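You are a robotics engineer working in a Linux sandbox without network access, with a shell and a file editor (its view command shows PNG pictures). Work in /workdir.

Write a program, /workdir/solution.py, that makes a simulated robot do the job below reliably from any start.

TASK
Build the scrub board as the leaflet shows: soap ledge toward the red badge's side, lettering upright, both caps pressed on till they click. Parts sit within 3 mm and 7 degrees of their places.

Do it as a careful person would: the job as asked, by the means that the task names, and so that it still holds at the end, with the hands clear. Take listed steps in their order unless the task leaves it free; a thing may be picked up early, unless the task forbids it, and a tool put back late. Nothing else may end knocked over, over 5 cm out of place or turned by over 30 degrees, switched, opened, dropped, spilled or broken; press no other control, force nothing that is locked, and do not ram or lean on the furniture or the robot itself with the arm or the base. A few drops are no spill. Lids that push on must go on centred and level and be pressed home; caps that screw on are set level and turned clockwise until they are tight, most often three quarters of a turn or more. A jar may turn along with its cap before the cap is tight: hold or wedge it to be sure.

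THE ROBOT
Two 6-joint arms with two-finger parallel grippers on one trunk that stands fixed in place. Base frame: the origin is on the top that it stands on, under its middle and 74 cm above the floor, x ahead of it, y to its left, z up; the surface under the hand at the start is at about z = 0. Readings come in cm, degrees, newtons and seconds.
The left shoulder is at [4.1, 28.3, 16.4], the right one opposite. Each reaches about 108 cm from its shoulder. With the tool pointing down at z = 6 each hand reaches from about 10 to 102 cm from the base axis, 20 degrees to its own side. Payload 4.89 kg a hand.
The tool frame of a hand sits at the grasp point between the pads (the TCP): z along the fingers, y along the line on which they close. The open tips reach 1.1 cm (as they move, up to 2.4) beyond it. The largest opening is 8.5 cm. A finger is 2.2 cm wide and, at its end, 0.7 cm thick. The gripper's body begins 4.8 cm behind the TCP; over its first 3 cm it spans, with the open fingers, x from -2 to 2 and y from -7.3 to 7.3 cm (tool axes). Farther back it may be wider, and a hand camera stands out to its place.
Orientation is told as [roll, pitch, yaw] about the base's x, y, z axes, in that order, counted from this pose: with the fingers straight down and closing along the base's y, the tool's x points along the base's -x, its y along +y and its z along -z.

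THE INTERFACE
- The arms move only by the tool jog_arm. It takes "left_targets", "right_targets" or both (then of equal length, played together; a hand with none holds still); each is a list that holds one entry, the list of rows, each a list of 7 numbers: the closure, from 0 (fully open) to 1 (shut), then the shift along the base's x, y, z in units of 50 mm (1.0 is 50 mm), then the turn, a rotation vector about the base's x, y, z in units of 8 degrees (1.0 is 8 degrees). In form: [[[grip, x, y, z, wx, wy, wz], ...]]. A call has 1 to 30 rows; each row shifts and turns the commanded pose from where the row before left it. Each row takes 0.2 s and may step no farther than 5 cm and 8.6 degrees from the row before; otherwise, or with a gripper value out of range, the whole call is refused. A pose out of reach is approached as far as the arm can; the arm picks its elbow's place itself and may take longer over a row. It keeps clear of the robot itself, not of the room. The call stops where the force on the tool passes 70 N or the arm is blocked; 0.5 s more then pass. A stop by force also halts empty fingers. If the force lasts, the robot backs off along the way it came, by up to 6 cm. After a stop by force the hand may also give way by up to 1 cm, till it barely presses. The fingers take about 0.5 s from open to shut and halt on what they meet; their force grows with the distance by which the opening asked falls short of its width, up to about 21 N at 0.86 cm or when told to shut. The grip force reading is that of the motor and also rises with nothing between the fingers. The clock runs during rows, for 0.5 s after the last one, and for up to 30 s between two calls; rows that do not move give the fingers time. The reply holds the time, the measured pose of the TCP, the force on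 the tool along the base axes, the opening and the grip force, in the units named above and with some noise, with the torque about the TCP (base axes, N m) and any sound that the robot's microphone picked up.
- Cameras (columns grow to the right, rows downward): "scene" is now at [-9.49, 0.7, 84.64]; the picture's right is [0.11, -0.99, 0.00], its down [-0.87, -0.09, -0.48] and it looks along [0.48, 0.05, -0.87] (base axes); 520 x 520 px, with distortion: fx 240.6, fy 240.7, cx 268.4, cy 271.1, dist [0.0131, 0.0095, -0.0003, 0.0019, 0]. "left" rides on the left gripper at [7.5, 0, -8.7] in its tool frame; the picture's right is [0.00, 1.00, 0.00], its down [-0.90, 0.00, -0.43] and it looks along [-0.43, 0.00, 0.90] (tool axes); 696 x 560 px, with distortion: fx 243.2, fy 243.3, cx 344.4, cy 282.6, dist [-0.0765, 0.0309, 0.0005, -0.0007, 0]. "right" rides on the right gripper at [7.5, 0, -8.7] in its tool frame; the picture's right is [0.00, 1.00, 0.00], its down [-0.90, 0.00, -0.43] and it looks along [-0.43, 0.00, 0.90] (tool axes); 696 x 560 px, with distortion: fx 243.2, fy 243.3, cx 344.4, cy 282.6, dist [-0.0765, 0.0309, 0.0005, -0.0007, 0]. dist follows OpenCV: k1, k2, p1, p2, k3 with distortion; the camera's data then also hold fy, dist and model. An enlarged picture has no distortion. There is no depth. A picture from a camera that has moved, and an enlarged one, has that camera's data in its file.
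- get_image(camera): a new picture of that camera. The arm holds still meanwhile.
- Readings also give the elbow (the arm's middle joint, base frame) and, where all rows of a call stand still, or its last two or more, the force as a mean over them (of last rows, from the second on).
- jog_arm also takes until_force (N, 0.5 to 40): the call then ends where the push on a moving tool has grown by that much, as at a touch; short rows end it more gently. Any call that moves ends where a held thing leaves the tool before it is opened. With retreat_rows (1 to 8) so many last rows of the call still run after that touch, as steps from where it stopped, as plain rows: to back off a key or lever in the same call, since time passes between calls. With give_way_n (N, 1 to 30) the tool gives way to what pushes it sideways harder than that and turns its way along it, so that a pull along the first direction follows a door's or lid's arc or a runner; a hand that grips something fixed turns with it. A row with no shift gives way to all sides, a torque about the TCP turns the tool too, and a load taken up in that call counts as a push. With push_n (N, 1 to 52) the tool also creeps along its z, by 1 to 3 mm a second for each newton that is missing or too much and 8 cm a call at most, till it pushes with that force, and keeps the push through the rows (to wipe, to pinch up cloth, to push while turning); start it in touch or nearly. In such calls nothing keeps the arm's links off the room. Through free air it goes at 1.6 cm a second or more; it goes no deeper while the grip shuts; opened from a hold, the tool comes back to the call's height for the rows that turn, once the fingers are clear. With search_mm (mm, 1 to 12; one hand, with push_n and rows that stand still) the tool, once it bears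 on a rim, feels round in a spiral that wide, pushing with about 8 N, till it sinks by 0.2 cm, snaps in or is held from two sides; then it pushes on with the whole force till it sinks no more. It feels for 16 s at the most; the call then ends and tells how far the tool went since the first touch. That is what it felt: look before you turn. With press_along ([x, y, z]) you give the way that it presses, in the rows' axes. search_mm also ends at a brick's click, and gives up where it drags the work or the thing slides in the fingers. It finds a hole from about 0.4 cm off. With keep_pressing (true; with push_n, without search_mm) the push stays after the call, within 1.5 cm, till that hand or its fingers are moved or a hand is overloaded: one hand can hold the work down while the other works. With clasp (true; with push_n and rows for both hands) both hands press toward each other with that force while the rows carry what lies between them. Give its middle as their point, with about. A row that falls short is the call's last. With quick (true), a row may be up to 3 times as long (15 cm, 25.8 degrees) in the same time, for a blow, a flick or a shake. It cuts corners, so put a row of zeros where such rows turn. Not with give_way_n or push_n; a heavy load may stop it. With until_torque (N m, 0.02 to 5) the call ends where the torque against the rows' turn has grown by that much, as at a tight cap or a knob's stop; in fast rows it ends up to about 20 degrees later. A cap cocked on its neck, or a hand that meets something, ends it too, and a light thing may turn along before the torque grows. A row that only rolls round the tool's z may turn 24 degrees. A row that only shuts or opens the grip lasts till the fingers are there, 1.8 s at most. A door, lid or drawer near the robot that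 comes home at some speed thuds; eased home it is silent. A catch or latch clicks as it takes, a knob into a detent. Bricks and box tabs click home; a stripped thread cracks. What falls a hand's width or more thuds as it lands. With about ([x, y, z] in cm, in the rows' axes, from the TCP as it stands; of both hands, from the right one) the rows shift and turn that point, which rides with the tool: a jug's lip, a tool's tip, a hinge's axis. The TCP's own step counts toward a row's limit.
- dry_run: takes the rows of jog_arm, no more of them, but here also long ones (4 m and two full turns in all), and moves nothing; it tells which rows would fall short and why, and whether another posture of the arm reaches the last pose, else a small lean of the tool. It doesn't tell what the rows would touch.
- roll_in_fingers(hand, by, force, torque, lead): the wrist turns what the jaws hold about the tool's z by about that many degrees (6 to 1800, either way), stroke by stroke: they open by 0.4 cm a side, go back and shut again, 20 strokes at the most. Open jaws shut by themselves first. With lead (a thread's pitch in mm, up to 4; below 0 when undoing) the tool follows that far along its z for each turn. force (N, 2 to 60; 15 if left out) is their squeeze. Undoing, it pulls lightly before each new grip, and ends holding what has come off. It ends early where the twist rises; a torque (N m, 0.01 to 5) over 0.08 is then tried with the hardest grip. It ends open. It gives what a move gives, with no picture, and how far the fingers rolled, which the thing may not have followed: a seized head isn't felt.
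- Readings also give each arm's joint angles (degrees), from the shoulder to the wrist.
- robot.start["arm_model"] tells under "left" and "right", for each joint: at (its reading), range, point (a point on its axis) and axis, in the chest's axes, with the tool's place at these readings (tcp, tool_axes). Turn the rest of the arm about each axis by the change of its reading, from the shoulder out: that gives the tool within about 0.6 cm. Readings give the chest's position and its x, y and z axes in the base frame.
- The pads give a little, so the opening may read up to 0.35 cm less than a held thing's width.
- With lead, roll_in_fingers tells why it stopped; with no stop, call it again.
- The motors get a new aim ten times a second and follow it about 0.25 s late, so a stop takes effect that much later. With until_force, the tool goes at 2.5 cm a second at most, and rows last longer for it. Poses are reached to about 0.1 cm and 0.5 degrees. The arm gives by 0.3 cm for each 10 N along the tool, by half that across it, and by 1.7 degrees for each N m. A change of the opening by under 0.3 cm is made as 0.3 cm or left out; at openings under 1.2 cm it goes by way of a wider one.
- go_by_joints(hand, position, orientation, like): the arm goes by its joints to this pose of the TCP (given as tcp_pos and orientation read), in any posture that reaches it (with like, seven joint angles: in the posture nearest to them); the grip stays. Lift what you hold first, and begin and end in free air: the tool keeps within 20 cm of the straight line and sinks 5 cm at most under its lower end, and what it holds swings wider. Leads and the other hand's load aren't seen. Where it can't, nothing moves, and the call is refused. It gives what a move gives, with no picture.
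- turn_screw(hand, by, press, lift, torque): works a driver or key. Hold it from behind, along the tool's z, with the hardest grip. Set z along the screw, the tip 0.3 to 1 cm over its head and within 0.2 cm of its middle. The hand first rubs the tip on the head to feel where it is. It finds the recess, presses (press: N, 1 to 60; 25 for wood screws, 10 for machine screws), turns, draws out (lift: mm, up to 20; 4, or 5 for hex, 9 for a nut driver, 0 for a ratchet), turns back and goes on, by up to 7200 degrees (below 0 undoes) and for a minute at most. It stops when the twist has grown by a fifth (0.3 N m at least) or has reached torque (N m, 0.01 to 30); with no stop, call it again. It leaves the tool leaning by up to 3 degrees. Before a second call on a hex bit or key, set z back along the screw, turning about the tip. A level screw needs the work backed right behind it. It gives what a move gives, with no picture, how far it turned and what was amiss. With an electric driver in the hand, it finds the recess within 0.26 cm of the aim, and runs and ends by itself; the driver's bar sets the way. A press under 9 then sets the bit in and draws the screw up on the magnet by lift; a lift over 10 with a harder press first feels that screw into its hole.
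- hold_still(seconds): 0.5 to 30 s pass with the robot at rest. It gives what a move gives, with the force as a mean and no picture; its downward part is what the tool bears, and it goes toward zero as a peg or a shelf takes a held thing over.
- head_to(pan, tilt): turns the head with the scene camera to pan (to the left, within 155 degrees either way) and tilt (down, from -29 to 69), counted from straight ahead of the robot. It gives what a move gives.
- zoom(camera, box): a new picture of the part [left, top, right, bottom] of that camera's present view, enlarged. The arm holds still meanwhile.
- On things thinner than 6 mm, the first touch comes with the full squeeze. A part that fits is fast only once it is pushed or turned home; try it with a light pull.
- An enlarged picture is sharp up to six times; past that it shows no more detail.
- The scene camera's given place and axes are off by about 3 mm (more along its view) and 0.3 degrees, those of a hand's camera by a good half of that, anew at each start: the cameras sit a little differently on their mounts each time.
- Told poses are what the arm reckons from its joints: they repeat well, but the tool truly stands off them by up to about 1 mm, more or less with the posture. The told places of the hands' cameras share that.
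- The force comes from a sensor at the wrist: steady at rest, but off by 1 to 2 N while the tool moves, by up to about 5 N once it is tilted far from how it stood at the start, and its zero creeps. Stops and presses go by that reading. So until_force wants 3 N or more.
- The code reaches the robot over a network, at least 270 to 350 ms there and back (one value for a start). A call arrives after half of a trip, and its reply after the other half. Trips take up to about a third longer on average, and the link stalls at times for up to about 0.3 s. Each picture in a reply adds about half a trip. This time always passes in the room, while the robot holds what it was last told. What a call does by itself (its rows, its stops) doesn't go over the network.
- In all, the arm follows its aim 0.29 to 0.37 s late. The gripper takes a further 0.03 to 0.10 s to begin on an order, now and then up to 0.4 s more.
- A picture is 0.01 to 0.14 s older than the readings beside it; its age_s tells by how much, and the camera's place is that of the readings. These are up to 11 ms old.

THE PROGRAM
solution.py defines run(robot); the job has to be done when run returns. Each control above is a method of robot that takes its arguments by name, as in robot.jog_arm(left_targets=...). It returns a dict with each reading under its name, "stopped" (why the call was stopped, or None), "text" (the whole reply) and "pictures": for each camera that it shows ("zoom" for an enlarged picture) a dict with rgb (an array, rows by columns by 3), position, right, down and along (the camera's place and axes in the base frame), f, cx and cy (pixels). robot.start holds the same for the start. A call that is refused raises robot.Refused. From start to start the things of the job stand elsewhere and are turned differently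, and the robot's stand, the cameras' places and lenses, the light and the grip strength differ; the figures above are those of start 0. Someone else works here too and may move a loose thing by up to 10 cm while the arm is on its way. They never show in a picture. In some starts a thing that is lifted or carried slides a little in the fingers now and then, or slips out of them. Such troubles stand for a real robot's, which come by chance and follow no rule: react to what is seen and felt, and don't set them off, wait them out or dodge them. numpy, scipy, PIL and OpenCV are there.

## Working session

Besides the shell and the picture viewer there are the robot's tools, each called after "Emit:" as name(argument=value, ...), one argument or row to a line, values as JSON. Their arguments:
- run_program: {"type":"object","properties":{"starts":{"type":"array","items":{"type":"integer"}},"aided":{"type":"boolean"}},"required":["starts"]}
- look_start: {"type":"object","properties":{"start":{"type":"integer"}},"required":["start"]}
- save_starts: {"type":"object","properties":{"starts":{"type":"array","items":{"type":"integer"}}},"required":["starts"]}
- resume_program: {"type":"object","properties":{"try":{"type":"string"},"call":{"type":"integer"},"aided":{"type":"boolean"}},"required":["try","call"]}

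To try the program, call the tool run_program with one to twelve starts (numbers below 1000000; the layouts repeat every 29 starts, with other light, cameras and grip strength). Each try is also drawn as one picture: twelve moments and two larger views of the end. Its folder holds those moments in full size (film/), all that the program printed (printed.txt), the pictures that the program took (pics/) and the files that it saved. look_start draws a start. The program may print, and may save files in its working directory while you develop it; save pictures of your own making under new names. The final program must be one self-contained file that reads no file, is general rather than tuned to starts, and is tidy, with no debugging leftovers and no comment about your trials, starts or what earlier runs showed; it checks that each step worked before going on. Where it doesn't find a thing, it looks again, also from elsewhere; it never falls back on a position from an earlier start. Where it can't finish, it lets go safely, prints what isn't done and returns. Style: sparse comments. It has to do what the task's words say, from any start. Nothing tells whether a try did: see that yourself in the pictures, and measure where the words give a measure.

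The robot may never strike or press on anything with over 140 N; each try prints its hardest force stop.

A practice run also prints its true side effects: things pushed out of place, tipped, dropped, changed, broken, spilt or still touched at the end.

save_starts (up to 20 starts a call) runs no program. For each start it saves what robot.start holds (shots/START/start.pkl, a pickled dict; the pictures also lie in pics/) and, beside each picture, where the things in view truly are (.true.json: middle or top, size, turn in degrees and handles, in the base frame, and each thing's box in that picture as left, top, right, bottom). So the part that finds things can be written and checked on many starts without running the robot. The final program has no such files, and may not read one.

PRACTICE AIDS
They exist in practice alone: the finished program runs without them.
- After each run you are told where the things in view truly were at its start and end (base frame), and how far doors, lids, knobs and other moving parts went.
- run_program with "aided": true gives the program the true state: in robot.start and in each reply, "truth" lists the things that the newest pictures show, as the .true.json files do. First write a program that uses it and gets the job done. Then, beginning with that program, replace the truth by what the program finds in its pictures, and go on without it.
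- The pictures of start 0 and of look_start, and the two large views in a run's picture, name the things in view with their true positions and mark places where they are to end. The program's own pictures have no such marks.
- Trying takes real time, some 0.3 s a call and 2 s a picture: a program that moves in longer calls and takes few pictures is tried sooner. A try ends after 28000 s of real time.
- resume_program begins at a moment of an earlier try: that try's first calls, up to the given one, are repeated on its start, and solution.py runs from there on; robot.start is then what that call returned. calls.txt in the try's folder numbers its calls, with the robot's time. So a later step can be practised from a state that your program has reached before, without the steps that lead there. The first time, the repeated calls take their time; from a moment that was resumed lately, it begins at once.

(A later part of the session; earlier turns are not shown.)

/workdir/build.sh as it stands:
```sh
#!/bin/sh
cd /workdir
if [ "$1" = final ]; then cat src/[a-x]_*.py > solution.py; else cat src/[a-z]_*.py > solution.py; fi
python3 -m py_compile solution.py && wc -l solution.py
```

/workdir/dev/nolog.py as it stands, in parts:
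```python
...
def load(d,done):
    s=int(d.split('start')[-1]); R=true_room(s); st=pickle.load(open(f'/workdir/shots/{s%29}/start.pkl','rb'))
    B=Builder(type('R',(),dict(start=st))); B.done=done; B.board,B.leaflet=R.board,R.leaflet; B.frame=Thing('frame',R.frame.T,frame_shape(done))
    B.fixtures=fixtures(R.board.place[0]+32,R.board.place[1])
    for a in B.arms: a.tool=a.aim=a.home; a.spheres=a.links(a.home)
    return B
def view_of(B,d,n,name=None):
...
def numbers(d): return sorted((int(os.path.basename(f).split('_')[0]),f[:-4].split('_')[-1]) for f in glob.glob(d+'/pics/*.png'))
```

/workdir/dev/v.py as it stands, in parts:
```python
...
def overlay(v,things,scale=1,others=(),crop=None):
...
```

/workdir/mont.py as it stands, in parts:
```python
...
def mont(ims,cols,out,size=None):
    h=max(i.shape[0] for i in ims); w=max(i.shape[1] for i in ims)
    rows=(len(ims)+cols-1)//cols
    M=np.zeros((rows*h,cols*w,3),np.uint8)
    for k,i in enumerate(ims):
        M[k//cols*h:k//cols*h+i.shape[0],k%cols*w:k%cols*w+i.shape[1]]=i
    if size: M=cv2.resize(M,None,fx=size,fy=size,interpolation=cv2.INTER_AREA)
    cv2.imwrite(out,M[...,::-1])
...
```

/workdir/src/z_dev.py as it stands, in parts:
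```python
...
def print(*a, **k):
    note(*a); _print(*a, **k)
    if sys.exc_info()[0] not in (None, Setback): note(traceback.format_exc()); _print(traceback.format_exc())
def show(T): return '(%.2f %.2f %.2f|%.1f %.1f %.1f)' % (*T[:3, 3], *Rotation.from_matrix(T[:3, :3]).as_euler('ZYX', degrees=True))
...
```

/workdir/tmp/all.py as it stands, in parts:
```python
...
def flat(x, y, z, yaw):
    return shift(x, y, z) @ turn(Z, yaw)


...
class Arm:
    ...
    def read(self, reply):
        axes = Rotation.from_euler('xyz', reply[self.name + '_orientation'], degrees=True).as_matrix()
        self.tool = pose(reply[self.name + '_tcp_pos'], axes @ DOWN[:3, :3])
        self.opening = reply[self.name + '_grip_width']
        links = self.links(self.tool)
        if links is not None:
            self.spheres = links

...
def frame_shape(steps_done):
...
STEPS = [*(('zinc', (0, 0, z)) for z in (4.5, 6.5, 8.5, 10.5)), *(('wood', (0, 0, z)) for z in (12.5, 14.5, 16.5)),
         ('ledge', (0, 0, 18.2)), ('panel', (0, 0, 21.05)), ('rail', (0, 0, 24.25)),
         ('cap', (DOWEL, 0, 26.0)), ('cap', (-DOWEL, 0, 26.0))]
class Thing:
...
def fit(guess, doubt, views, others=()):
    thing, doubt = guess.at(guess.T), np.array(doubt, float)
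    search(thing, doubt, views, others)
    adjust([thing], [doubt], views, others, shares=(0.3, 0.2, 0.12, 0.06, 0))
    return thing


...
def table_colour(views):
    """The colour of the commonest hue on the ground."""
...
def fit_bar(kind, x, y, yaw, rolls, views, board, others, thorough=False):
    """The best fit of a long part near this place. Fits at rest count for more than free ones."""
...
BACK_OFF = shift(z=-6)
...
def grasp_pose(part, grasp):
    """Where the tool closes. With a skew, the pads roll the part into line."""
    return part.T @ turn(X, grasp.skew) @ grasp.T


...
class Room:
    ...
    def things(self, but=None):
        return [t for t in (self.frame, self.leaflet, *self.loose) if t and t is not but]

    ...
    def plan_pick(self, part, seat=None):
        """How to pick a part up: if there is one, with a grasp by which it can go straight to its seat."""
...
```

Emit:
run_program(
  starts=[1036,1037,1038,1039,1040,1041,1042,1043,1044],
)

```text
start 1036: the program ran to its end; ended at 1115 s after 412 calls; force stops 0; side effects: none; picture: runs/036_start1036/film.png
truly, at the start (base frame, cm): scrub board frame middle [26.3, 3.6, 14.0], turned -88.0 degrees; zinc slat middle [4.3, 21.7, 1.0], turned -113.0 degrees; zinc slat middle [22.1, -18.8, 1.9], turned -88.0 degrees; zinc slat middle [25.4, 25.8, 1.9], turned -88.0 degrees; zinc slat middle [16.5, -19.0, 1.9], turned -88.0 degrees; wooden slat middle [19.7, 29.6, 1.9], turned 111.0 degrees; wooden slat middle [27.7, -18.6, 1.9], turned -88.0 degrees; wooden slat middle [30.8, 26.0, 1.9], turned -88.0 degrees; soap ledge middle [35.6, -18.2, 1.9], turned -88.0 degrees; head panel middle [41.6, 26.8, 1.5], turned -52.0 degrees; crown rail middle [12.4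, 1.1, 1.5], turned -89.0 degrees; dowel cap middle [20.6, 6.4, 2.0], turned -88.0 degrees; dowel cap middle [39.0, 4.6, 2.0], turned -147.0 degrees; scrub board leaflet middle [54.0, -24.9, 13.3], turned -90.0 degrees; filter board middle [50.0, -2.0, 68.5], turned -90.0 degrees; black peg middle [50.7, 59.0, 0.8], turned -82.0 degrees
truly, at the end (base frame, cm): scrub board frame middle [26.3, 3.6, 14.0], turned -88.0 degrees; zinc slat middle [26.3, 3.7, 9.5], turned -87.0 degrees; zinc slat middle [26.3, 3.5, 5.5], turned -87.0 degrees; zinc slat middle [26.3, 3.6, 11.5], turned 93.0 degrees; zinc slat middle [26.3, 3.6, 7.5], turned -88.0 degrees; wooden slat middle [26.3, 3.6, 17.5], turned 92.0 degrees; wooden slat middle [26.4, 3.5, 13.5], turned -88.0 degrees; wooden slat middle [26.3, 3.5, 15.5], turned -88.0 degrees; soap ledge middle [25.2, 3.5, 19.4], turned -88.0 degrees; head panel middle [26.3, 3.6, 22.1], turned 92.0 degrees; crown rail middle [26.3, 3.5, 25.2], turned -88.0 degrees; dowel cap middle [26.7, -5.6, 27.0], turned -130.0 degrees; dowel cap middle [25.9, 12.7, 27.0], turned -145.0 degrees; scrub board leaflet middle [54.0, -24.9, 13.3], turned -90.0 degrees; black peg middle [50.7, 59.0, 0.8], turned -82.0 degrees; folded orange t-shirt middle [25.1, 64.0, 3.1], turned -89.0 degrees
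The scrub board is built.

start 1037: the program ran to its end; ended at 876 s after 365 calls; force stops 0; side effects: none; picture: runs/036_start1037/film.png
truly, at the start (base frame, cm): scrub board frame middle [32.1, 8.0, 14.0], turned -90.0 degrees; zinc slat middle [10.3, 22.3, 1.0], turned 150.0 degrees; zinc slat middle [26.9, -14.2, 1.9], turned -90.0 degrees; zinc slat middle [32.1, 30.2, 1.9], turned -90.0 degrees; zinc slat middle [21.3, -14.2, 1.9], turned -90.0 degrees; wooden slat middle [26.7, 30.2, 1.9], turned -90.0 degrees; wooden slat middle [32.5, -14.2, 1.9], turned -90.0 degrees; wooden slat middle [38.1, 27.9, 1.9], turned -104.0 degrees; soap ledge middle [40.4, -14.2, 1.9], turned -90.0 degrees; head panel middle [43.1, 30.2, 3.1], turned -90.0 degrees; crown rail middle [21.1, 8.0, 1.6], turned -90.0 degrees; dowel cap middle [43.3, 14.6, 2.0], turned -92.0 degrees; dowel cap middle [43.9, -3.2, 2.0], turned 42.0 degrees; scrub board leaflet middle [57.2, -18.9, 13.3], turned -89.0 degrees; black peg middle [55.7, 64.0, 0.8], turned -82.0 degrees; filter board middle [55.0, 3.0, 68.5], turned -90.0 degrees
truly, at the end (base frame, cm): scrub board frame middle [32.1, 8.0, 14.0], turned -90.0 degrees; zinc slat middle [32.1, 7.9, 11.5], turned 90.0 degrees; zinc slat middle [32.1, 8.1, 7.5], turned -90.0 degrees; zinc slat middle [32.1, 8.1, 9.5], turned 90.0 degrees; zinc slat middle [32.1, 8.0, 5.5], turned -90.0 degrees; wooden slat middle [32.1, 7.9, 15.5], turned -90.0 degrees; wooden slat middle [32.1, 8.0, 13.5], turned -90.0 degrees; wooden slat middle [32.1, 8.0, 17.5], turned 90.0 degrees; soap ledge middle [30.9, 8.0, 19.4], turned -90.0 degrees; head panel middle [32.1, 7.9, 22.1], turned 90.0 degrees; crown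 rail middle [32.1, 8.0, 25.2], turned -90.0 degrees; dowel cap middle [32.1, -1.1, 27.0], turned -107.0 degrees; dowel cap middle [32.1, 17.2, 27.0], turned 72.0 degrees; folded orange t-shirt middle [30.1, 69.0, 3.1], turned -89.0 degrees; scrub board leaflet middle [57.2, -18.9, 13.3], turned -89.0 degrees; folded orange t-shirt middle [31.1, 69.4, 1.0], turned -91.0 degrees
The scrub board is built.

start 1038: the program ran to its end; ended at 1014 s after 406 calls; force stops 0; side effects: none; picture: runs/036_start1038/film.png
truly, at the start (base frame, cm): scrub board frame middle [32.1, 8.0, 14.0], turned -90.0 degrees; zinc slat middle [17.9, 23.5, 1.8], turned -117.0 degrees; zinc slat middle [26.9, -14.2, 1.9], turned -90.0 degrees; zinc slat middle [32.1, 30.2, 1.9], turned -90.0 degrees; zinc slat middle [21.3, -14.2, 1.9], turned -90.0 degrees; wooden slat middle [26.7, 30.2, 1.9], turned -90.0 degrees; wooden slat middle [32.5, -14.2, 1.9], turned -90.0 degrees; wooden slat middle [38.6, 33.6, 1.9], turned -76.0 degrees; soap ledge middle [40.4, -14.2, 1.9], turned -90.0 degrees; head panel middle [45.5, 32.9, 3.1], turned 95.0 degrees; crown rail middle [13.0, -5.5, 0.7], turned -68.0 degrees; dowel cap middle [16.3, 10.2, 1.1], turned -105.0 degrees; dowel cap middle [42.0, 6.8, 2.0], turned -178.0 degrees; filter board middle [55.0, 3.0, 68.5], turned -90.0 degrees; scrubber parts board middle [32.1, 8.0, 0.9], turned -90.0 degrees; scrub board leaflet middle [59.5, -25.1, 13.3], turned -91.0 degrees
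truly, at the end (base frame, cm): scrub board frame middle [32.1, 8.0, 14.0], turned -90.0 degrees; zinc slat middle [32.1, 8.0, 11.5], turned -90.0 degrees; zinc slat middle [32.1, 8.0, 7.5], turned -90.0 degrees; zinc slat middle [32.1, 7.9, 9.5], turned 90.0 degrees; zinc slat middle [32.1, 8.0, 5.5], turned -90.0 degrees; wooden slat middle [32.0, 8.0, 15.5], turned -90.0 degrees; wooden slat middle [32.1, 8.0, 13.5], turned 90.0 degrees; soap ledge middle [30.9, 8.0, 19.4], turned -90.0 degrees; head panel middle [32.1, 8.0, 22.1], turned -90.0 degrees; crown rail middle [32.1, 7.9, 25.2], turned -90.0 degrees; dowel cap middle [32.1, -1.2, 27.1], turned -112.0 degrees; dowel cap middle [32.1, 17.1, 27.0], turned -179.0 degrees; scrub board leaflet middle [59.5, -25.1, 13.3], turned -91.0 degrees; folded orange t-shirt middle [30.1, 69.0, 3.1], turned -89.0 degrees; folded orange t-shirt middle [31.1, 69.4, 1.0], turned -91.0 degrees; black peg middle [55.7, 64.0, 0.8], turned -82.0 degrees
The scrub board is built.

start 1039: the program ran to its end; ended at 1761 s after 705 calls; force stops 0; side effects: none; picture: runs/036_start1039/film.png
truly, at the start (base frame, cm): scrub board frame middle [32.1, 8.0, 14.0], turned -90.0 degrees; zinc slat middle [15.6, 27.4, 1.7], turned 14.0 degrees; zinc slat middle [26.9, -14.2, 1.9], turned -90.0 degrees; zinc slat middle [32.1, 30.2, 1.9], turned -90.0 degrees; zinc slat middle [21.3, -14.2, 1.9], turned -90.0 degrees; wooden slat middle [17.6, 20.5, 1.8], turned -179.0 degrees; wooden slat middle [32.5, -14.2, 1.9], turned -90.0 degrees; wooden slat middle [42.6, 31.6, 1.9], turned 129.0 degrees; soap ledge middle [40.4, -14.2, 1.9], turned -90.0 degrees; head panel middle [46.5, 16.1, 3.0],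 turned -140.0 degrees; crown rail middle [11.8, -5.2, 0.7], turned -107.0 degrees; dowel cap middle [17.1, 11.6, 1.1], turned -98.0 degrees; dowel cap middle [45.2, -10.3, 2.0], turned -112.0 degrees; scrub board leaflet middle [59.3, -21.4, 13.3], turned -88.0 degrees; filter board middle [55.0, 3.0, 68.5], turned -90.0 degrees; scrubber parts board middle [32.1, 8.0, 0.9], turned -90.0 degrees
truly, at the end (base frame, cm): scrub board frame middle [32.1, 8.0, 14.0], turned -90.0 degrees; zinc slat middle [32.1, 8.0, 11.5], turned -90.0 degrees; zinc slat middle [32.1, 8.1, 7.5], turned -90.0 degrees; zinc slat middle [32.1, 7.9, 5.5], turned 90.0 degrees; zinc slat middle [32.1, 8.1, 9.5], turned -90.0 degrees; wooden slat middle [32.1, 8.0, 17.5], turned 90.0 degrees; wooden slat middle [32.1, 8.0, 15.5], turned -90.0 degrees; wooden slat middle [32.1, 8.0, 13.5], turned 90.0 degrees; soap ledge middle [30.9, 8.0, 19.4], turned -90.0 degrees; head panel middle [32.1, 8.0, 22.1], turned 90.0 degrees; crown rail middle [32.1, 8.0, 25.2], turned -90.0 degrees; dowel cap middle [32.1, -1.2, 27.1], turned 131.0 degrees; dowel cap middle [32.1, 17.1, 27.0], turned -88.0 degrees; folded orange t-shirt middle [30.1, 69.0, 3.1], turned -89.0 degrees; scrub board leaflet middle [59.3, -21.4, 13.3], turned -88.0 degrees; folded orange t-shirt middle [31.1, 69.4, 1.0], turned -91.0 degrees
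Step 1: the zinc slipped out.
Step 3: the grip on the zinc failed.
Step 3: the zinc slipped out.
Step 8: the ledge slipped out.
Step 8: the ledge is no longer where it was.
The scrub board is built.

start 1040: the program ran to its end; ended at 1098 s after 448 calls; force stops 0; side effects: none; picture: runs/036_start1040/film.png
truly, at the start (base frame, cm): scrub board frame middle [46.8, 5.1, 13.6], turned 2.0 degrees; zinc slat middle [19.8, 29.5, 1.0], turned -90.0 degrees; zinc slat middle [31.9, -19.2, 1.9], turned -90.0 degrees; zinc slat middle [28.8, 34.7, 1.9], turned -91.0 degrees; zinc slat middle [26.3, -19.2, 1.9], turned -90.0 degrees; wooden slat middle [31.7, 25.2, 1.9], turned -90.0 degrees; wooden slat middle [37.5, -19.2, 1.9], turned -90.0 degrees; wooden slat middle [42.5, 25.2, 1.9], turned -90.0 degrees; soap ledge middle [45.4, -19.2, 1.9], turned -90.0 degrees; head panel middle [53.6, 22.6, 0.6], turned 84.0 degrees; crown rail middle [15.7, -3.8, 0.7], turned 67.0 degrees; dowel cap middle [31.5, 6.0, 2.0], turned -90.0 degrees; dowel cap middle [31.5, 0.0, 2.0], turned -90.0 degrees; scrub board leaflet middle [63.1, -33.5, 13.3], turned -90.0 degrees; scrap tray middle [60.0, 20.5, 70.4], turned -90.0 degrees; filter board middle [60.0, -2.0, 68.5], turned -90.0 degrees
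truly, at the end (base frame, cm): scrub board frame middle [46.8, 5.1, 13.6], turned 3.0 degrees; zinc slat middle [46.7, 5.1, 9.1], turned 2.0 degrees; zinc slat middle [46.4, 5.1, 7.1], turned -177.0 degrees; zinc slat middle [46.6, 5.1, 11.1], turned -177.0 degrees; zinc slat middle [46.4, 5.1, 5.1], turned -177.0 degrees; wooden slat middle [47.1, 5.1, 17.0], turned 3.0 degrees; wooden slat middle [46.8, 5.1, 15.1], turned -177.0 degrees; wooden slat middle [46.9, 5.1, 13.1], turned 3.0 degrees; soap ledge middle [47.2, 4.0, 19.0], turned 3.0 degrees; head panel middle [47.3, 5.1, 21.6], turned -177.0 degrees; crown rail middle [47.4, 5.2, 24.8], turned 3.0 degrees; dowel cap middle [56.6, 5.6, 26.1], turned 70.0 degrees; dowel cap middle [38.4, 4.8, 27.0], turned -103.0 degrees; folded orange t-shirt middle [35.1, 64.0, 3.1], turned -89.0 degrees; scrub board leaflet middle [63.1, -33.5, 13.3], turned -90.0 degrees; black peg middle [60.7, 59.0, 0.8], turned -82.0 degrees
Step 11: the cap slipped out.
The scrub board is built.

start 1041: the program ran to its end; ended at 2935 s after 1209 calls; force stops 0; side effects: none; picture: runs/036_start1041/film.png
truly, at the start (base frame, cm): scrub board frame middle [37.1, 3.0, 14.0], turned -90.0 degrees; zinc slat middle [26.1, 26.6, 1.9], turned 98.0 degrees; zinc slat middle [31.9, -19.2, 1.9], turned -90.0 degrees; zinc slat middle [37.1, 25.2, 1.9], turned -90.0 degrees; zinc slat middle [26.3, -19.2, 1.9], turned -90.0 degrees; wooden slat middle [31.7, 25.2, 1.9], turned -90.0 degrees; wooden slat middle [37.5, -19.2, 1.9], turned -90.0 degrees; wooden slat middle [42.7, 29.8, 1.9], turned -105.0 degrees; soap ledge middle [45.4, -19.2, 1.9], turned -90.0 degrees; head panel middle [54.3,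 28.4, 0.6], turned -96.0 degrees; crown rail middle [26.1, 3.0, 1.6], turned -90.0 degrees; dowel cap middle [31.5, 6.0, 2.0], turned -90.0 degrees; dowel cap middle [49.7, -8.5, 2.0], turned -167.0 degrees; scrubber parts board middle [37.1, 3.0, 0.9], turned -90.0 degrees; scrub board leaflet middle [63.7, -27.5, 13.3], turned -89.0 degrees
truly, at the end (base frame, cm): scrub board frame middle [36.3, 3.4, 14.0], turned -94.0 degrees; zinc slat middle [36.4, 3.4, 11.5], turned 86.0 degrees; zinc slat middle [36.4, 3.4, 7.5], turned -94.0 degrees; zinc slat middle [36.3, 3.4, 5.5], turned 86.0 degrees; zinc slat middle [36.4, 3.4, 9.5], turned -94.0 degrees; wooden slat middle [36.4, 3.4, 13.5], turned -94.0 degrees; wooden slat middle [36.4, 3.4, 17.5], turned -94.0 degrees; wooden slat middle [36.4, 3.4, 15.5], turned 86.0 degrees; soap ledge middle [41.2, -10.4, 2.7], turned -121.0 degrees; head panel middle [54.3, 28.4, 0.6], turned -96.0 degrees; crown rail middle [26.0, 3.1, 1.6], turned -90.0 degrees; dowel cap middle [31.4, 6.1, 2.0], turned -90.0 degrees; dowel cap middle [49.6, -8.5, 2.0], turned -167.0 degrees; folded orange t-shirt middle [35.1, 64.0, 3.1], turned -89.0 degrees; folded orange t-shirt middle [36.1, 64.4, 1.0], turned -91.0 degrees; scrub board leaflet middle [63.7, -27.5, 13.3], turned -89.0 degrees
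Step 7: the wood slipped out.
Step 8: the ledge slipped out.
Step 8: the grip on the ledge failed.
Step 8: the grip on the ledge failed.
Step 8: the grip on the ledge failed.
Step 8: the grip on the ledge failed.
Step 8: the grip on the ledge failed.
Step 8: the grip on the ledge failed.
Step 8: the grip on the ledge failed.
Step 8: the grip on the ledge failed.
Step 8: the grip on the ledge failed.
Step 8: the grip on the ledge failed.
Step 8: the grip on the ledge failed.
Step 8: the grip on the ledge failed.
Step 8: the grip on the ledge failed.
Step 8: the grip on the ledge failed.
Step 8: the grip on the ledge failed.
Step 8: the grip on the ledge failed.
Step 8: the grip on the ledge failed.
Step 8: the grip on the ledge failed.
Not done: ledge, panel, rail, cap, cap

start 1042: the program ran to its end; ended at 3342 s after 1225 calls; force stops 0; side effects: none; picture: runs/036_start1042/film.png
truly, at the start (base frame, cm): scrub board frame middle [37.1, 3.0, 14.0], turned -90.0 degrees; zinc slat middle [16.9, 31.5, 1.0], turned -125.0 degrees; zinc slat middle [31.9, -19.2, 1.9], turned -90.0 degrees; zinc slat middle [37.1, 25.2, 1.9], turned -90.0 degrees; zinc slat middle [26.3, -19.2, 1.9], turned -90.0 degrees; wooden slat middle [30.5, 32.2, 1.9], turned 74.0 degrees; wooden slat middle [37.5, -19.2, 1.9], turned -90.0 degrees; wooden slat middle [41.2, 29.9, 1.9], turned 95.0 degrees; soap ledge middle [45.4, -19.2, 1.9], turned -90.0 degrees; head panel middle [46.6, 5.7, 3.1], turned -93.0 degrees; crown rail middle [16.1, -6.9, 1.2], turned -50.0 degrees; dowel cap middle [31.5, 6.0, 2.0], turned -90.0 degrees; dowel cap middle [31.5, 0.0, 2.0], turned -90.0 degrees; scrubber parts board middle [37.1, 3.0, 0.9], turned -90.0 degrees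; scrub board leaflet middle [64.4, -30.0, 13.3], turned -90.0 degrees
truly, at the end (base frame, cm): scrub board frame middle [37.1, 3.0, 14.0], turned -90.0 degrees; zinc slat middle [37.1, 3.0, 9.5], turned -90.0 degrees; zinc slat middle [37.1, 3.0, 7.5], turned -90.0 degrees; zinc slat middle [37.1, 3.0, 11.5], turned -90.0 degrees; zinc slat middle [37.1, 3.0, 5.5], turned -90.0 degrees; wooden slat middle [37.1, 3.0, 15.5], turned -90.0 degrees; wooden slat middle [37.1, 3.0, 13.5], turned 90.0 degrees; wooden slat middle [37.1, 3.0, 17.5], turned 90.0 degrees; soap ledge middle [36.0, 3.0, 19.4], turned -90.0 degrees; head panel middle [37.1, 2.9, 22.1], turned -90.0 degrees; crown rail middle [37.1, 3.0, 25.2], turned -90.0 degrees; dowel cap middle [37.1, -6.2, 27.0], turned -165.0 degrees; dowel cap middle [37.1, 12.1, 27.0], turned -134.0 degrees; scrub board leaflet middle [64.4, -30.0, 13.3], turned -90.0 degrees
Step 2: the zinc slipped out.
Step 4: no zinc can be picked up.
Step 4: the zinc had to be raked out.
Step 4: the zinc had to be raked out.
Step 4: the zinc had to be raked out.
Step 4: the zinc had to be raked out.
Step 4: the zinc had to be raked out.
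Step 4: the zinc had to be raked out.
Step 4: the zinc had to be raked out.
Step 4: the zinc had to be raked out.
Step 4: the zinc had to be raked out.
Step 4: the zinc had to be raked out.
Step 4: the zinc had to be raked out.
Step 4: the zinc had to be raked out.
The scrub board is built.

start 1043: the program ran to its end; ended at 909 s after 366 calls; force stops 0; side effects: none; picture: runs/036_start1043/film.png
truly, at the start (base frame, cm): scrub board frame middle [37.1, 3.0, 14.0], turned -90.0 degrees; zinc slat middle [25.8, 30.4, 1.9], turned 66.0 degrees; zinc slat middle [31.9, -19.2, 1.9], turned -90.0 degrees; zinc slat middle [37.1, 25.2, 1.9], turned -90.0 degrees; zinc slat middle [26.3, -19.2, 1.9], turned -90.0 degrees; wooden slat middle [31.7, 25.2, 1.9], turned -90.0 degrees; wooden slat middle [37.5, -19.2, 1.9], turned -90.0 degrees; wooden slat middle [42.7, 27.5, 1.9], turned -96.0 degrees; soap ledge middle [45.4, -19.2, 1.9], turned -90.0 degrees; head panel middle [48.1, 25.2, 3.1], turned -90.0 degrees; crown rail middle [18.2, -4.9, 0.7], turned -83.0 degrees; dowel cap middle [27.3, 3.8, 2.0], turned -92.0 degrees; dowel cap middle [47.9, 3.5, 2.0], turned 3.0 degrees; filter board middle [60.0, -2.0, 68.5], turned -90.0 degrees; scrubber parts board middle [37.1, 3.0, 0.9], turned -90.0 degrees; scrub board leaflet middle [64.0, -27.7, 13.3], turned -90.0 degrees
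truly, at the end (base frame, cm): scrub board frame middle [37.1, 3.0, 14.0], turned -90.0 degrees; zinc slat middle [37.1, 3.0, 11.5], turned 90.0 degrees; zinc slat middle [37.1, 3.1, 9.5], turned -90.0 degrees; zinc slat middle [37.1, 3.0, 7.5], turned -90.0 degrees; zinc slat middle [37.2, 2.9, 5.5], turned -90.0 degrees; wooden slat middle [37.1, 2.9, 15.5], turned -90.0 degrees; wooden slat middle [37.1, 3.0, 13.5], turned -90.0 degrees; wooden slat middle [37.1, 3.0, 17.5], turned 90.0 degrees; soap ledge middle [35.9, 3.0, 19.4], turned -90.0 degrees; head panel middle [37.1, 2.9, 22.1], turned -90.0 degrees; crown rail middle [37.1, 3.0, 25.2], turned -90.0 degrees; dowel cap middle [37.1, 12.1, 27.0], turned -78.0 degrees; dowel cap middle [37.1, -6.2, 27.0], turned 3.0 degrees; folded orange t-shirt middle [35.1, 64.0, 3.1], turned -89.0 degrees; folded orange t-shirt middle [36.1, 64.4, 1.0], turned -91.0 degrees; scrub board leaflet middle [64.0, -27.7, 13.3], turned -90.0 degrees
The scrub board is built.

start 1044: the program ran to its end; ended at 1439 s after 623 calls; force stops 0; side effects: none; picture: runs/036_start1044/film.png
truly, at the start (base frame, cm): scrub board frame middle [37.1, 3.0, 14.0], turned -90.0 degrees; zinc slat middle [17.3, 17.4, 1.0], turned -92.0 degrees; zinc slat middle [31.9, -19.2, 1.9], turned -90.0 degrees; zinc slat middle [37.1, 25.2, 1.9], turned -90.0 degrees; zinc slat middle [26.3, -19.2, 1.9], turned -90.0 degrees; wooden slat middle [31.0, 30.8, 1.9], turned 63.0 degrees; wooden slat middle [37.5, -19.2, 1.9], turned -90.0 degrees; wooden slat middle [42.5, 25.2, 1.9], turned -90.0 degrees; soap ledge middle [45.4, -19.2, 1.9], turned -90.0 degrees; head panel middle [48.1, 25.2, 3.1], turned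 -90.0 degrees; crown rail middle [19.4, -1.3, 1.3], turned -44.0 degrees; dowel cap middle [45.9, 2.4, 2.0], turned -104.0 degrees; dowel cap middle [52.0, 4.7, 1.4], turned 43.0 degrees; filter board middle [60.0, -2.0, 68.5], turned -90.0 degrees; scrubber parts board middle [37.1, 3.0, 0.9], turned -90.0 degrees
truly, at the end (base frame, cm): scrub board frame middle [37.1, 3.0, 14.0], turned -90.0 degrees; zinc slat middle [37.1, 3.0, 9.5], turned -90.0 degrees; zinc slat middle [37.1, 3.0, 5.5], turned -90.0 degrees; zinc slat middle [37.1, 3.0, 11.5], turned 90.0 degrees; zinc slat middle [37.1, 3.0, 7.5], turned -90.0 degrees; wooden slat middle [37.1, 2.9, 13.5], turned -90.0 degrees; wooden slat middle [37.1, 3.0, 15.5], turned -90.0 degrees; wooden slat middle [37.1, 3.0, 17.5], turned -90.0 degrees; soap ledge middle [36.0, 2.9, 19.4], turned -90.0 degrees; head panel middle [37.1, 2.9, 22.1], turned -90.0 degrees; crown rail middle [37.1, 3.0, 25.2], turned -90.0 degrees; dowel cap middle [37.1, 12.1, 27.0], turned -79.0 degrees; dowel cap middle [37.1, -6.2, 27.0], turned -4.0 degrees; folded orange t-shirt middle [35.1, 64.0, 3.1], turned -89.0 degrees; scrub board leaflet middle [63.3, -32.9, 13.3], turned -92.0 degrees; folded orange t-shirt middle [36.1, 64.4, 1.0], turned -91.0 degrees
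Step 1: the zinc slipped out.
Step 8: the ledge slipped out.
Step 10: the rail slipped out.
Step 11: the cap slipped out.
Step 12: the cap is not seen well in the hand.
The scrub board is built.
```

```bash
cd /workdir && cat dev/nolog.py && cat dev/v.py | head -60 && cat resume_build.sh && cat src/z_dev.py && ls runs/036_start1041/pics | wc -l
```

```text
# views of a try that has no log
exec(open('/workdir/dev/v.py').read())
def load(d,done):
    s=int(d.split('start')[-1]); R=true_room(s); st=pickle.load(open(f'/workdir/shots/{s%29}/start.pkl','rb'))
    B=Builder(type('R',(),dict(start=st))); B.done=done; B.board,B.leaflet=R.board,R.leaflet; B.frame=Thing('frame',R.frame.T,frame_shape(done))
    B.fixtures=fixtures(R.board.place[0]+32,R.board.place[1])
    for a in B.arms: a.tool=a.aim=a.home; a.spheres=a.links(a.home)
    return B
def view_of(B,d,n,name=None):
    f=glob.glob(f'{d}/pics/{n:03d}_*.png')[0]; p=json.load(open(f[:-4]+'.json')); p['rgb']=cv2.imread(f)[...,::-1].copy()
    C=camera_pose(p); name=name or f[:-4].split('_')[-1]
    if name=='zoom': name='left' if C[1,3]>B.frame.place[1] else 'right'
    arm=B.arms[name=='right']
    if 'zoom' in f: 
        T=upright_tool(*C[:2,3],TRAVEL_Z); v=View(p,C,arm,T,[],np.array([[0,0,-500,1.]]))
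    else: v=B.view(arm,C@inv(arm.mount),p)
    v.n=n; return v
def numbers(d): return sorted((int(os.path.basename(f).split('_')[0]),f[:-4].split('_')[-1]) for f in glob.glob(d+'/pics/*.png'))
import pickle,glob,time,sys,json,os
src=''.join(open(f).read() for f in sorted(glob.glob('/workdir/src/[a-x]_*.py')))
open('/workdir/tmp/all.py','w').write(src)
exec(compile(src,'/workdir/tmp/all.py','exec'))
np.set_printoptions(precision=2,suppress=True,linewidth=170)
from mont import mont
def overlay(v,things,scale=1,others=(),crop=None):
    im=cv2.resize(v.rgb,None,fx=scale,fy=scale,interpolation=cv2.INTER_CUBIC) if scale!=1 else v.rgb.copy()
    allp=[]
    for t in things:
        bl=v.blockers; v.blockers=[b for b in bl if b.kind!=t.kind]
        e=visible_edges(t,v,[o for o in (*others,*things) if o is not t]); v.blockers=bl
        if not len(e): continue
        P=(v.project(apply(t.T,e[:,:3]))+0.5)*scale-0.5; allp.append(P)
        for p in P: cv2.circle(im,tuple(np.round(p*16).astype(int)),int(16*1.0),(0,255,255) if v.rgb[int(p[1]/scale),int(p[0]/scale)].mean()<130 else (255,0,255),-1,cv2.LINE_AA,4)
    if crop and allp:
        P=np.vstack(allp); a=np.maximum(P.min(0)-crop,0).astype(int); b=(P.max(0)+crop).astype(int); im=im[a[1]:b[1],a[0]:b[0]]
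    return np.ascontiguousarray(im)
def show(T): return '(%.2f %.2f %.2f) ypr %s'%(*T[:3,3],Rotation.from_matrix(T[:3,:3]).as_euler('ZYX',degrees=True).round(1))
KIND={'scrub board frame':'frame','scrub board leaflet':'leaflet','scrubber parts board':'board','dowel cap':'cap','wooden slat':'wood','zinc slat':'zinc','soap ledge':'ledge','head panel':'panel','crown rail':'rail'}
def truth_of(start,extra=()):
    th={}
    for s in (start%29,start%29+29):
        for f in glob.glob(f'/workdir/shots/{s}/pics/000_*.true.json'):
            for t in json.load(open(f))['things']: th[(t['name'],tuple(t['centre']))]=t
    for t in extra:
        if not any(k[0]==t['name'] and np.linalg.norm(np.subtract(k[1],t['centre']))<0.5 for k in th): th[(t['name'],tuple(t['centre']))]=t
    out=[]
    for t in th.values():
        if t['name'] in KIND and not any(o['name']==t['name'] and np.linalg.norm(np.subtract(o['centre'],t['centre']))<0.5 for o in out): out.append(dict(t,kind=KIND[t['name']]))
    return out
def true_room(s):
    st=pickle.load(open(f'/workdir/shots/{s%29}/start.pkl','rb')); R=Room(st); tr=truth_of(s,json.load(open(f'/workdir/tmp/truth{s%29}.json')) if os.path.exists(f'/workdir/tmp/truth{s%29}.json') else ())
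    one=lambda k:next((t for t in tr if t['kind']==k),None)
    f=one('frame'); b=one('board') or dict(centre=apply(flat(*one('ledge')['centre'],one('ledge')['yaw']),[-22.2,-8.3,0]),yaw=one('ledge')['yaw']); l=one('leaflet')
    R.board=Thing('board',flat(*b['centre'][:2],0,b['yaw']))
    T=flat(*f['centre'][:2],0,f['yaw']); a,c=floor_height(R.board,apply(T,[[-8.8,0,0],[8.8,0,0]]))
    R.frame=Thing('frame',at_height(T,(a+c)/2)@turn(Y,math.degrees((a-c)/17.6)),frame_shape(0))
    lc=(*l['centre'][:2],l['yaw']) if l else (b['centre'][0]+27,b['centre'][1]-31,-90)
    R.leaflet=Thing('leaflet',flat(lc[0],lc[1],0.45,lc[2])@shift(0,-9.65,0)@turn(X,-30))
    for t in tr:
        if t['kind']=='cap': R.loose.append(Thing('cap',flat(*t['centre'],t['yaw'])@turn(X,t['tilt'])))
        elif t['kind'] in LIES: R.loose.append(resting(t['kind'],*t['centre'][:2],t['yaw'],90 if t['tilt']>60 else 0,R.board))
    for a in R.arms: a.tool=a.aim=a.home; a.spheres=a.links(a.home)
    return R
def topview(R,extra=(),S=7):
    im=np.full((int(75*S),int(100*S),3),235,np.uint8)
    px=lambda P:np.column_stack([(52-P[:,1])*S,(68-P[:,0])*S]).astype(np.int32)
    col=dict(board=(220,190,140),frame=(150,110,40),zinc=(130,130,140),wood=(110,60,30),ledge=(40,70,200),panel=(255,255,255),rail=(240,230,160),cap=(220,20,20),leaflet=(200,200,255),fixtures=(90,90,90),hand=(0,160,0))
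    for t in [R.board,R.fixtures,*R.things(),*extra]:
        for b in t.shape.boxes:
            if t.kind=='fixtures' and b[0,2]>50: continue
            h=cv2.convexHull(px(apply(t.T,grid(*b.T))))
            if t.kind!='hand': cv2.fillConvexPoly(im,h,col[t.kind])
            cv2.polylines(im,[h],True,(0,0,0) if t.kind!='hand' else col['hand'],1)
    for a in R.arms: cv2.circle(im,tuple(px(a.base[None])[0]),int(6.4*S),(60,60,60),-1)
    return im
#!/bin/sh
# resume_build.sh DONE
cd /workdir; ./build.sh; cat >> solution.py <<EOT
_init = Builder.__init__
def init(self, robot):
    r = robot.robot
    pics = {c: r.get_image(camera=c)['pictures'][c] for c in ('left', 'right')}
    robot.start = dict(r.start, pictures=pics)
    robot.start.setdefault('arm_model', {'left': {'point': [[6, 42, 0]]}, 'right': {'point': [[6, -42, 0]]}})
    _init(self, robot); self.done = $1
Builder.__init__ = init
EOT


# DEV
import pickle, sys, time, traceback
MOST_SETBACKS = 10
LOG = []
LINES = []
_print = print
def note(*a):
    LINES.append(' '.join(map(str, a)))
    if not KEEP: open('log.txt', 'a').write(LINES[-1] + '\n')
def print(*a, **k):
    note(*a); _print(*a, **k)
    if sys.exc_info()[0] not in (None, Setback): note(traceback.format_exc()); _print(traceback.format_exc())
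def show(T): return '(%.2f %.2f %.2f|%.1f %.1f %.1f)' % (*T[:3, 3], *Rotation.from_matrix(T[:3, :3]).as_euler('ZYX', degrees=True))
def brief(v):
    if isinstance(v, Thing): return '%s %.2f %s' % (v.kind, v.score, show(v.T))
    if isinstance(v, Pick): return brief(tuple(v))
    if isinstance(v, Arm): return v.name
    if isinstance(v, Grasp): return 'G[%s w%.1f c%.1f]' % (show(v.T), v.width, v.cost)
    if isinstance(v, View): return 'view%d' % getattr(v, 'n', -1)
    if isinstance(v, np.ndarray): return show(v) if v.shape == (4, 4) else str(v.round(2)) if v.size < 7 else '..'
    if isinstance(v, (tuple, list)) and len(v) > 12: return '[..]'
    if isinstance(v, (tuple, list)): return '[' + ', '.join(map(brief, v)) + ']'
    if isinstance(v, float): return '%.2f' % v
    return str(v)
def traced(cls, name, after=None):
    f = getattr(cls, name)
    def g(self, *a, **k):
        r = f(self, *a, **k)
        note('  #%d %s %s -> %s %s' % (len(LOG), name, brief(a), brief(r), after(self, *a) if after else ''))
        return r
    setattr(cls, name, g)
for n in ('inspect', 'plan_rake', 'put_aside', 'plan_handover', 'plan_set_down', 'lower', 'lookout', 'press_cap', 'hand_over'):
    traced(Builder, n)
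_fit = fit
FITS = []
def fit(*a, **k):
    t = _fit(*a, **k); FITS.append(t); del FITS[:-4]; return t
_ss = shows_seated
def shows_seated(view, frame, kind, seat):
    r = _ss(view, frame, kind, seat)
    note('  #%d seated? %s %s %s -> %s' % (len(LOG), kind, brief(view), brief(FITS[-1]), r))
    return r
traced(Builder, 'take', lambda s, arm, *a: 'open %.2f last %.2f' % (arm.opening, FITS[-2].score))
HELD = []
def keeps(f):
    def g(*a):
        HELD[:] = [f(*a)]; return HELD[0]
    return g
fit_held_cap, fit_held_bar = keeps(fit_held_cap), keeps(fit_held_bar)
_ch = Builder.check_hold
def check_hold(self, arm, views):
    _ch(self, arm, views); arm.held.score = HELD[-1].score
    if views: note('  #%d hold %s %s F %s' % (len(LOG), brief(views), brief(arm.held), brief(self.frame)[6:]))
Builder.check_hold = check_hold
traced(Builder, 'study_frame', lambda s, *a: brief(s.frame) + brief([a.camera_fix for a in s.arms]))
traced(Builder, 'survey', lambda s: '\n      ' + '\n      '.join(brief(t) for t in [s.board] + s.things()))
VIEWS = []
KEEP = False
import warnings; warnings.filterwarnings('ignore', 'Gimbal')
_look = Builder.look
def look(self, *a):
    v = _look(self, *a); v.n = len(VIEWS); VIEWS.append(v if KEEP else None); return v
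Builder.look = look
class Recorder:
    def __init__(self, robot): self.robot, self.start, self.Refused = robot, robot.start, robot.Refused; self.keep('start', {}, robot.start)
    def keep(self, name, k, r):
        LOG.append((name, k, dict(r, pictures={c: {a: b for a, b in p.items() if a != 'rgb'} for c, p in r.get('pictures', {}).items()})))
    def __getattr__(self, name):
        def f(**k):
            r = getattr(self.robot, name)(**k); self.keep(name, k, r)
            notes = [l for l in r['text'].split('\n') if l.startswith(('heard', 'note')) or 'reach' in l or 'would meet' in l]
            if r['stopped'] or notes:
                h = 'left' if 'left_targets' in k else 'right'
                note('  #%d t=%.0f %s | %s | z %.2f F %s' % (len(LOG) - 1, r['time_s'], (r['stopped'] or '').replace('the force on the tool changed by as much as was asked','force').split(';')[0], notes, r[h + '_tcp_pos'][2], r[h + '_contact_force']))
            return r
        return f
_run = run
def run(robot):
    t0 = time.process_time()
    try: _run(Recorder(robot))
    except Exception as e:
        if type(e).__name__ == 'EndOfTape': raise
        print(traceback.format_exc())
    finally:
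        pickle.dump(LOG, open('log.pkl', 'wb'))
        import resource
        print('cpu %.0f' % (time.process_time() - t0), 'MB', resource.getrusage(0).ru_maxrss >> 10)
978
```

View /workdir/runs/036_start1041/film.png

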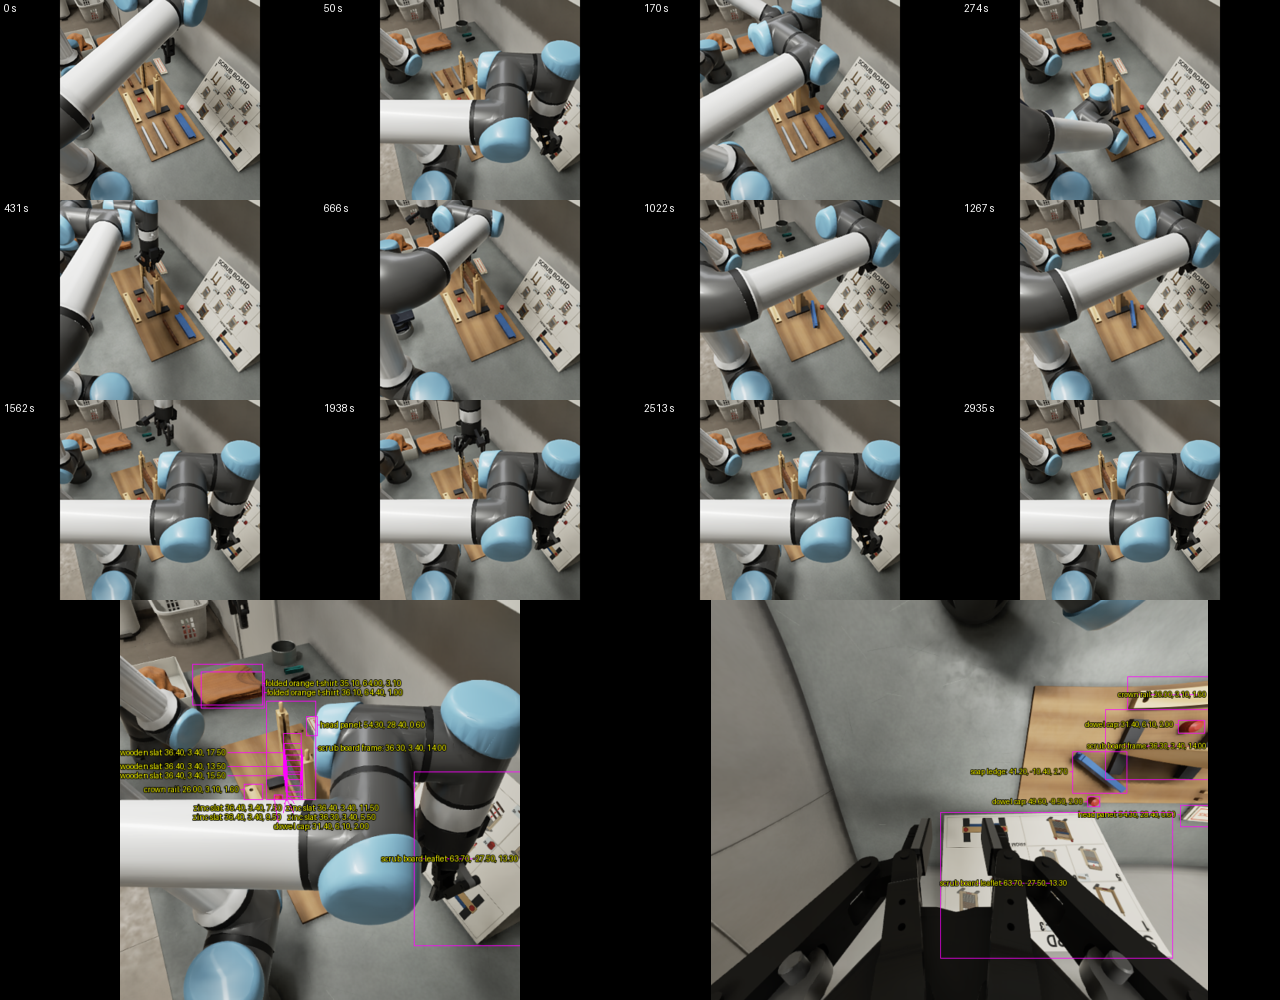

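```bash
cd /workdir && cat mont.py | head -20; tail -42 runs/036_start1041/calls.txt | tr '\n' ';'; ls runs/036_start1041/pics | sort -n | grep png | tail -22 | tr '\n' ' '; cat > tmp/t1.py <<'E'
exec(open('/workdir/dev/nolog.py').read())
d='/workdir/runs/036_start1041'
ns=numbers(d)
for n,k in ns[-22:]:
    j=json.load(open(f'{d}/pics/{n:03d}_{k}.json')); print(n,k,np.round(j['position'],1),np.round(j['along'],2))
E
python3 tmp/t1.py
```

```text
import sys,pickle,numpy as np,cv2
def mont(ims,cols,out,size=None):
    h=max(i.shape[0] for i in ims); w=max(i.shape[1] for i in ims)
    rows=(len(ims)+cols-1)//cols
    M=np.zeros((rows*h,cols*w,3),np.uint8)
    for k,i in enumerate(ims):
        M[k//cols*h:k//cols*h+i.shape[0],k%cols*w:k%cols*w+i.shape[1]]=i
    if size: M=cv2.resize(M,None,fx=size,fy=size,interpolation=cv2.INTER_AREA)
    cv2.imwrite(out,M[...,::-1])
if __name__=='__main__':
    cam=sys.argv[1]; ims=[]
    for s in sys.argv[3:]:
        d=pickle.load(open(f'shots/{s}/start.pkl','rb'))
        im=np.ascontiguousarray(d['pictures'][cam]['rgb']).copy()
        cv2.putText(im,s,(5,25),0,0.9,(255,255,0),2)
        ims.append(im)
    mont(ims,3,sys.argv[2])
1168 2830.7 s jog_arm;1169 2831.1 s get_image;1170 2833.7 s jog_arm;1171 2834.1 s get_image;1172 2837.1 s jog_arm;1173 2837.5 s get_image;1174 2839.8 s jog_arm;1175 2842.3 s jog_arm;1176 2842.7 s get_image;1177 2845.3 s jog_arm;1178 2845.7 s get_image;1179 2848.4 s jog_arm;1180 2848.7 s get_image;1181 2851.3 s jog_arm;1182 2851.7 s get_image;1183 2854.7 s jog_arm;1184 2855.1 s get_image;1185 2857.7 s jog_arm;1186 2858.0 s get_image;1187 2860.6 s jog_arm;1188 2861.1 s get_image;1189 2864.1 s jog_arm;1190 2864.5 s get_image;1191 2883.2 s jog_arm;1192 2885.6 s jog_arm;1193 2886.0 s zoom;1194 2890.3 s jog_arm;1195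 2890.7 s zoom;1196 2902.0 s jog_arm;1197 2905.6 s jog_arm;1198 2905.9 s zoom;1199 2909.6 s jog_arm;1200 2910.0 s zoom;1201 2918.4 s jog_arm;1202 2918.8 s get_image;1203 2920.6 s jog_arm;1204 2923.3 s jog_arm;1205 2925.1 s jog_arm;1206 2926.9 s jog_arm;1207 2928.7 s jog_arm;1208 2931.7 s jog_arm;1209 2935.1 s jog_arm;1219_right.png 1228_left.png 1230_left.png 1232_left.png 1234_left.png 1236_left.png 1238_left.png 1240_left.png 1242_left.png 1245_right.png 1247_right.png 1249_right.png 1251_right.png 1253_right.png 1255_right.png 1257_right.png 1259_right.png 1262_zoom.png 1264_zoom.png 1267_zoom.png 1269_zoom.png 1271_right.png 1219 right [ 36.1 -19.7  19.8] [ 0.22  0.37 -0.9 ]
1228 left [39.5 30.  42.2] [ 0.44  0.   -0.9 ]
1230 left [39.5  8.1 42.2] [ 0.43  0.   -0.9 ]
1232 left [16.6  8.1 42.2] [ 0.43 -0.   -0.9 ]
1234 left [20.5 26.  42.2] [ 0.43 -0.   -0.9 ]
1236 left [48.6 14.  42.3] [ 0.43  0.   -0.9 ]
1238 left [30.8 10.7 42.2] [ 0.31  0.3  -0.9 ]
1240 left [10.5 18.  42.3] [ 0.43  0.   -0.9 ]
1242 left [30.7 45.3 42.2] [ 0.3  -0.31 -0.9 ]
1245 right [ 39.5 -30.   42.3] [ 0.43 -0.   -0.9 ]
1247 right [39.5 -8.  42.3] [ 0.43 -0.   -0.9 ]
1249 right [16.5 -8.  42.2] [ 0.43 -0.   -0.9 ]
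1251 right [ 20.6 -26.1  42.3] [ 0.43  0.   -0.9 ]
1253 right [ 48.5 -14.1  42.2] [ 0.43  0.   -0.9 ]
1255 right [ 30.7 -10.7  42.3] [ 0.31 -0.31 -0.9 ]
1257 right [ 10.5 -18.   42.3] [ 0.43 -0.   -0.9 ]
1259 right [ 30.7 -45.4  42.3] [ 0.3  0.3 -0.9]
1262 zoom [41.2 30.4 42.2] [ 0.3 -0.3 -0.9]
1264 zoom [66.8 26.5 42.2] [-0.3  -0.31 -0.9 ]
1267 zoom [ 52.4 -17.1  42.2] [ 0.31  0.3  -0.9 ]
1269 zoom [29.9 -3.9 42.3] [ 0.    0.43 -0.9 ]
1271 right [ 35.9 -19.5  19.8] [ 0.22  0.37 -0.9 ]
```

```bash
cd /workdir && cat > tmp/t1.py <<'E'
exec(open('/workdir/dev/nolog.py').read())
d='/workdir/runs/036_start1041'
B=load(d,7); B.frame=Thing('frame',flat(36.3,3.4,0.9,-94),frame_shape(7))
B.arms[1].opening=8.5
vs=[view_of(B,d,n,'right') for n in (1267,1269)]
sv=[view_of(B,d,n) for n in (1245,1247,1249,1251)]
B.arms[1].grey=table_colour(sv)
B.arms[1].opening=3.9
last=view_of(B,d,1271)
rolls=(0,180,90,-90)
seen=fit_bar('ledge',41.2,-10.4,-121,rolls,vs,B.board,B.things(),True)
print(seen.score,show(seen.T),seen.place)
l=fit(seen,(0.2,0.2,0.2,2,2,2),[last],B.things()); print(l.score,show(l.T))
B.loose=[seen]
p=B.plan_pick(seen,STEPS[7][1]); print(p.arm.name,p.opening,p.cost,p.grasp.width,p.grasp.skew,show(p.grasp.T)); print(show(grasp_pose(seen,p.grasp)@BACK_OFF), show(last.tool))
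print((grasp_pose(seen,p.grasp)@BACK_OFF@B.arms[1].mount)[:3,3])
mont([overlay(v,[seen],1) for v in vs]+[overlay(last,[seen],1)],3,'/workdir/tmp/a.png',0.75)
E
python3 tmp/t1.py
```

```text
0.6665597173333485 (41.59 -10.40 3.44) ypr [-120.6    0.5   91. ] [ 41.4  -10.28   2.26]
0.7186285452318579 (41.66 -10.48 3.62) ypr [-120.6   -0.4   90.5]
right 3.9000000000000026 30.17889508869317 1.9000000000000026 0 (3.00 1.02 0.25) ypr [-0. -0. 90.]
(39.71 -12.84 10.44) ypr [-120.6    0.5 -179. ] (39.76 -13.11 10.96) ypr [-120.4   -0.1 -179.9]
[ 35.7  -19.24  19.19]
```

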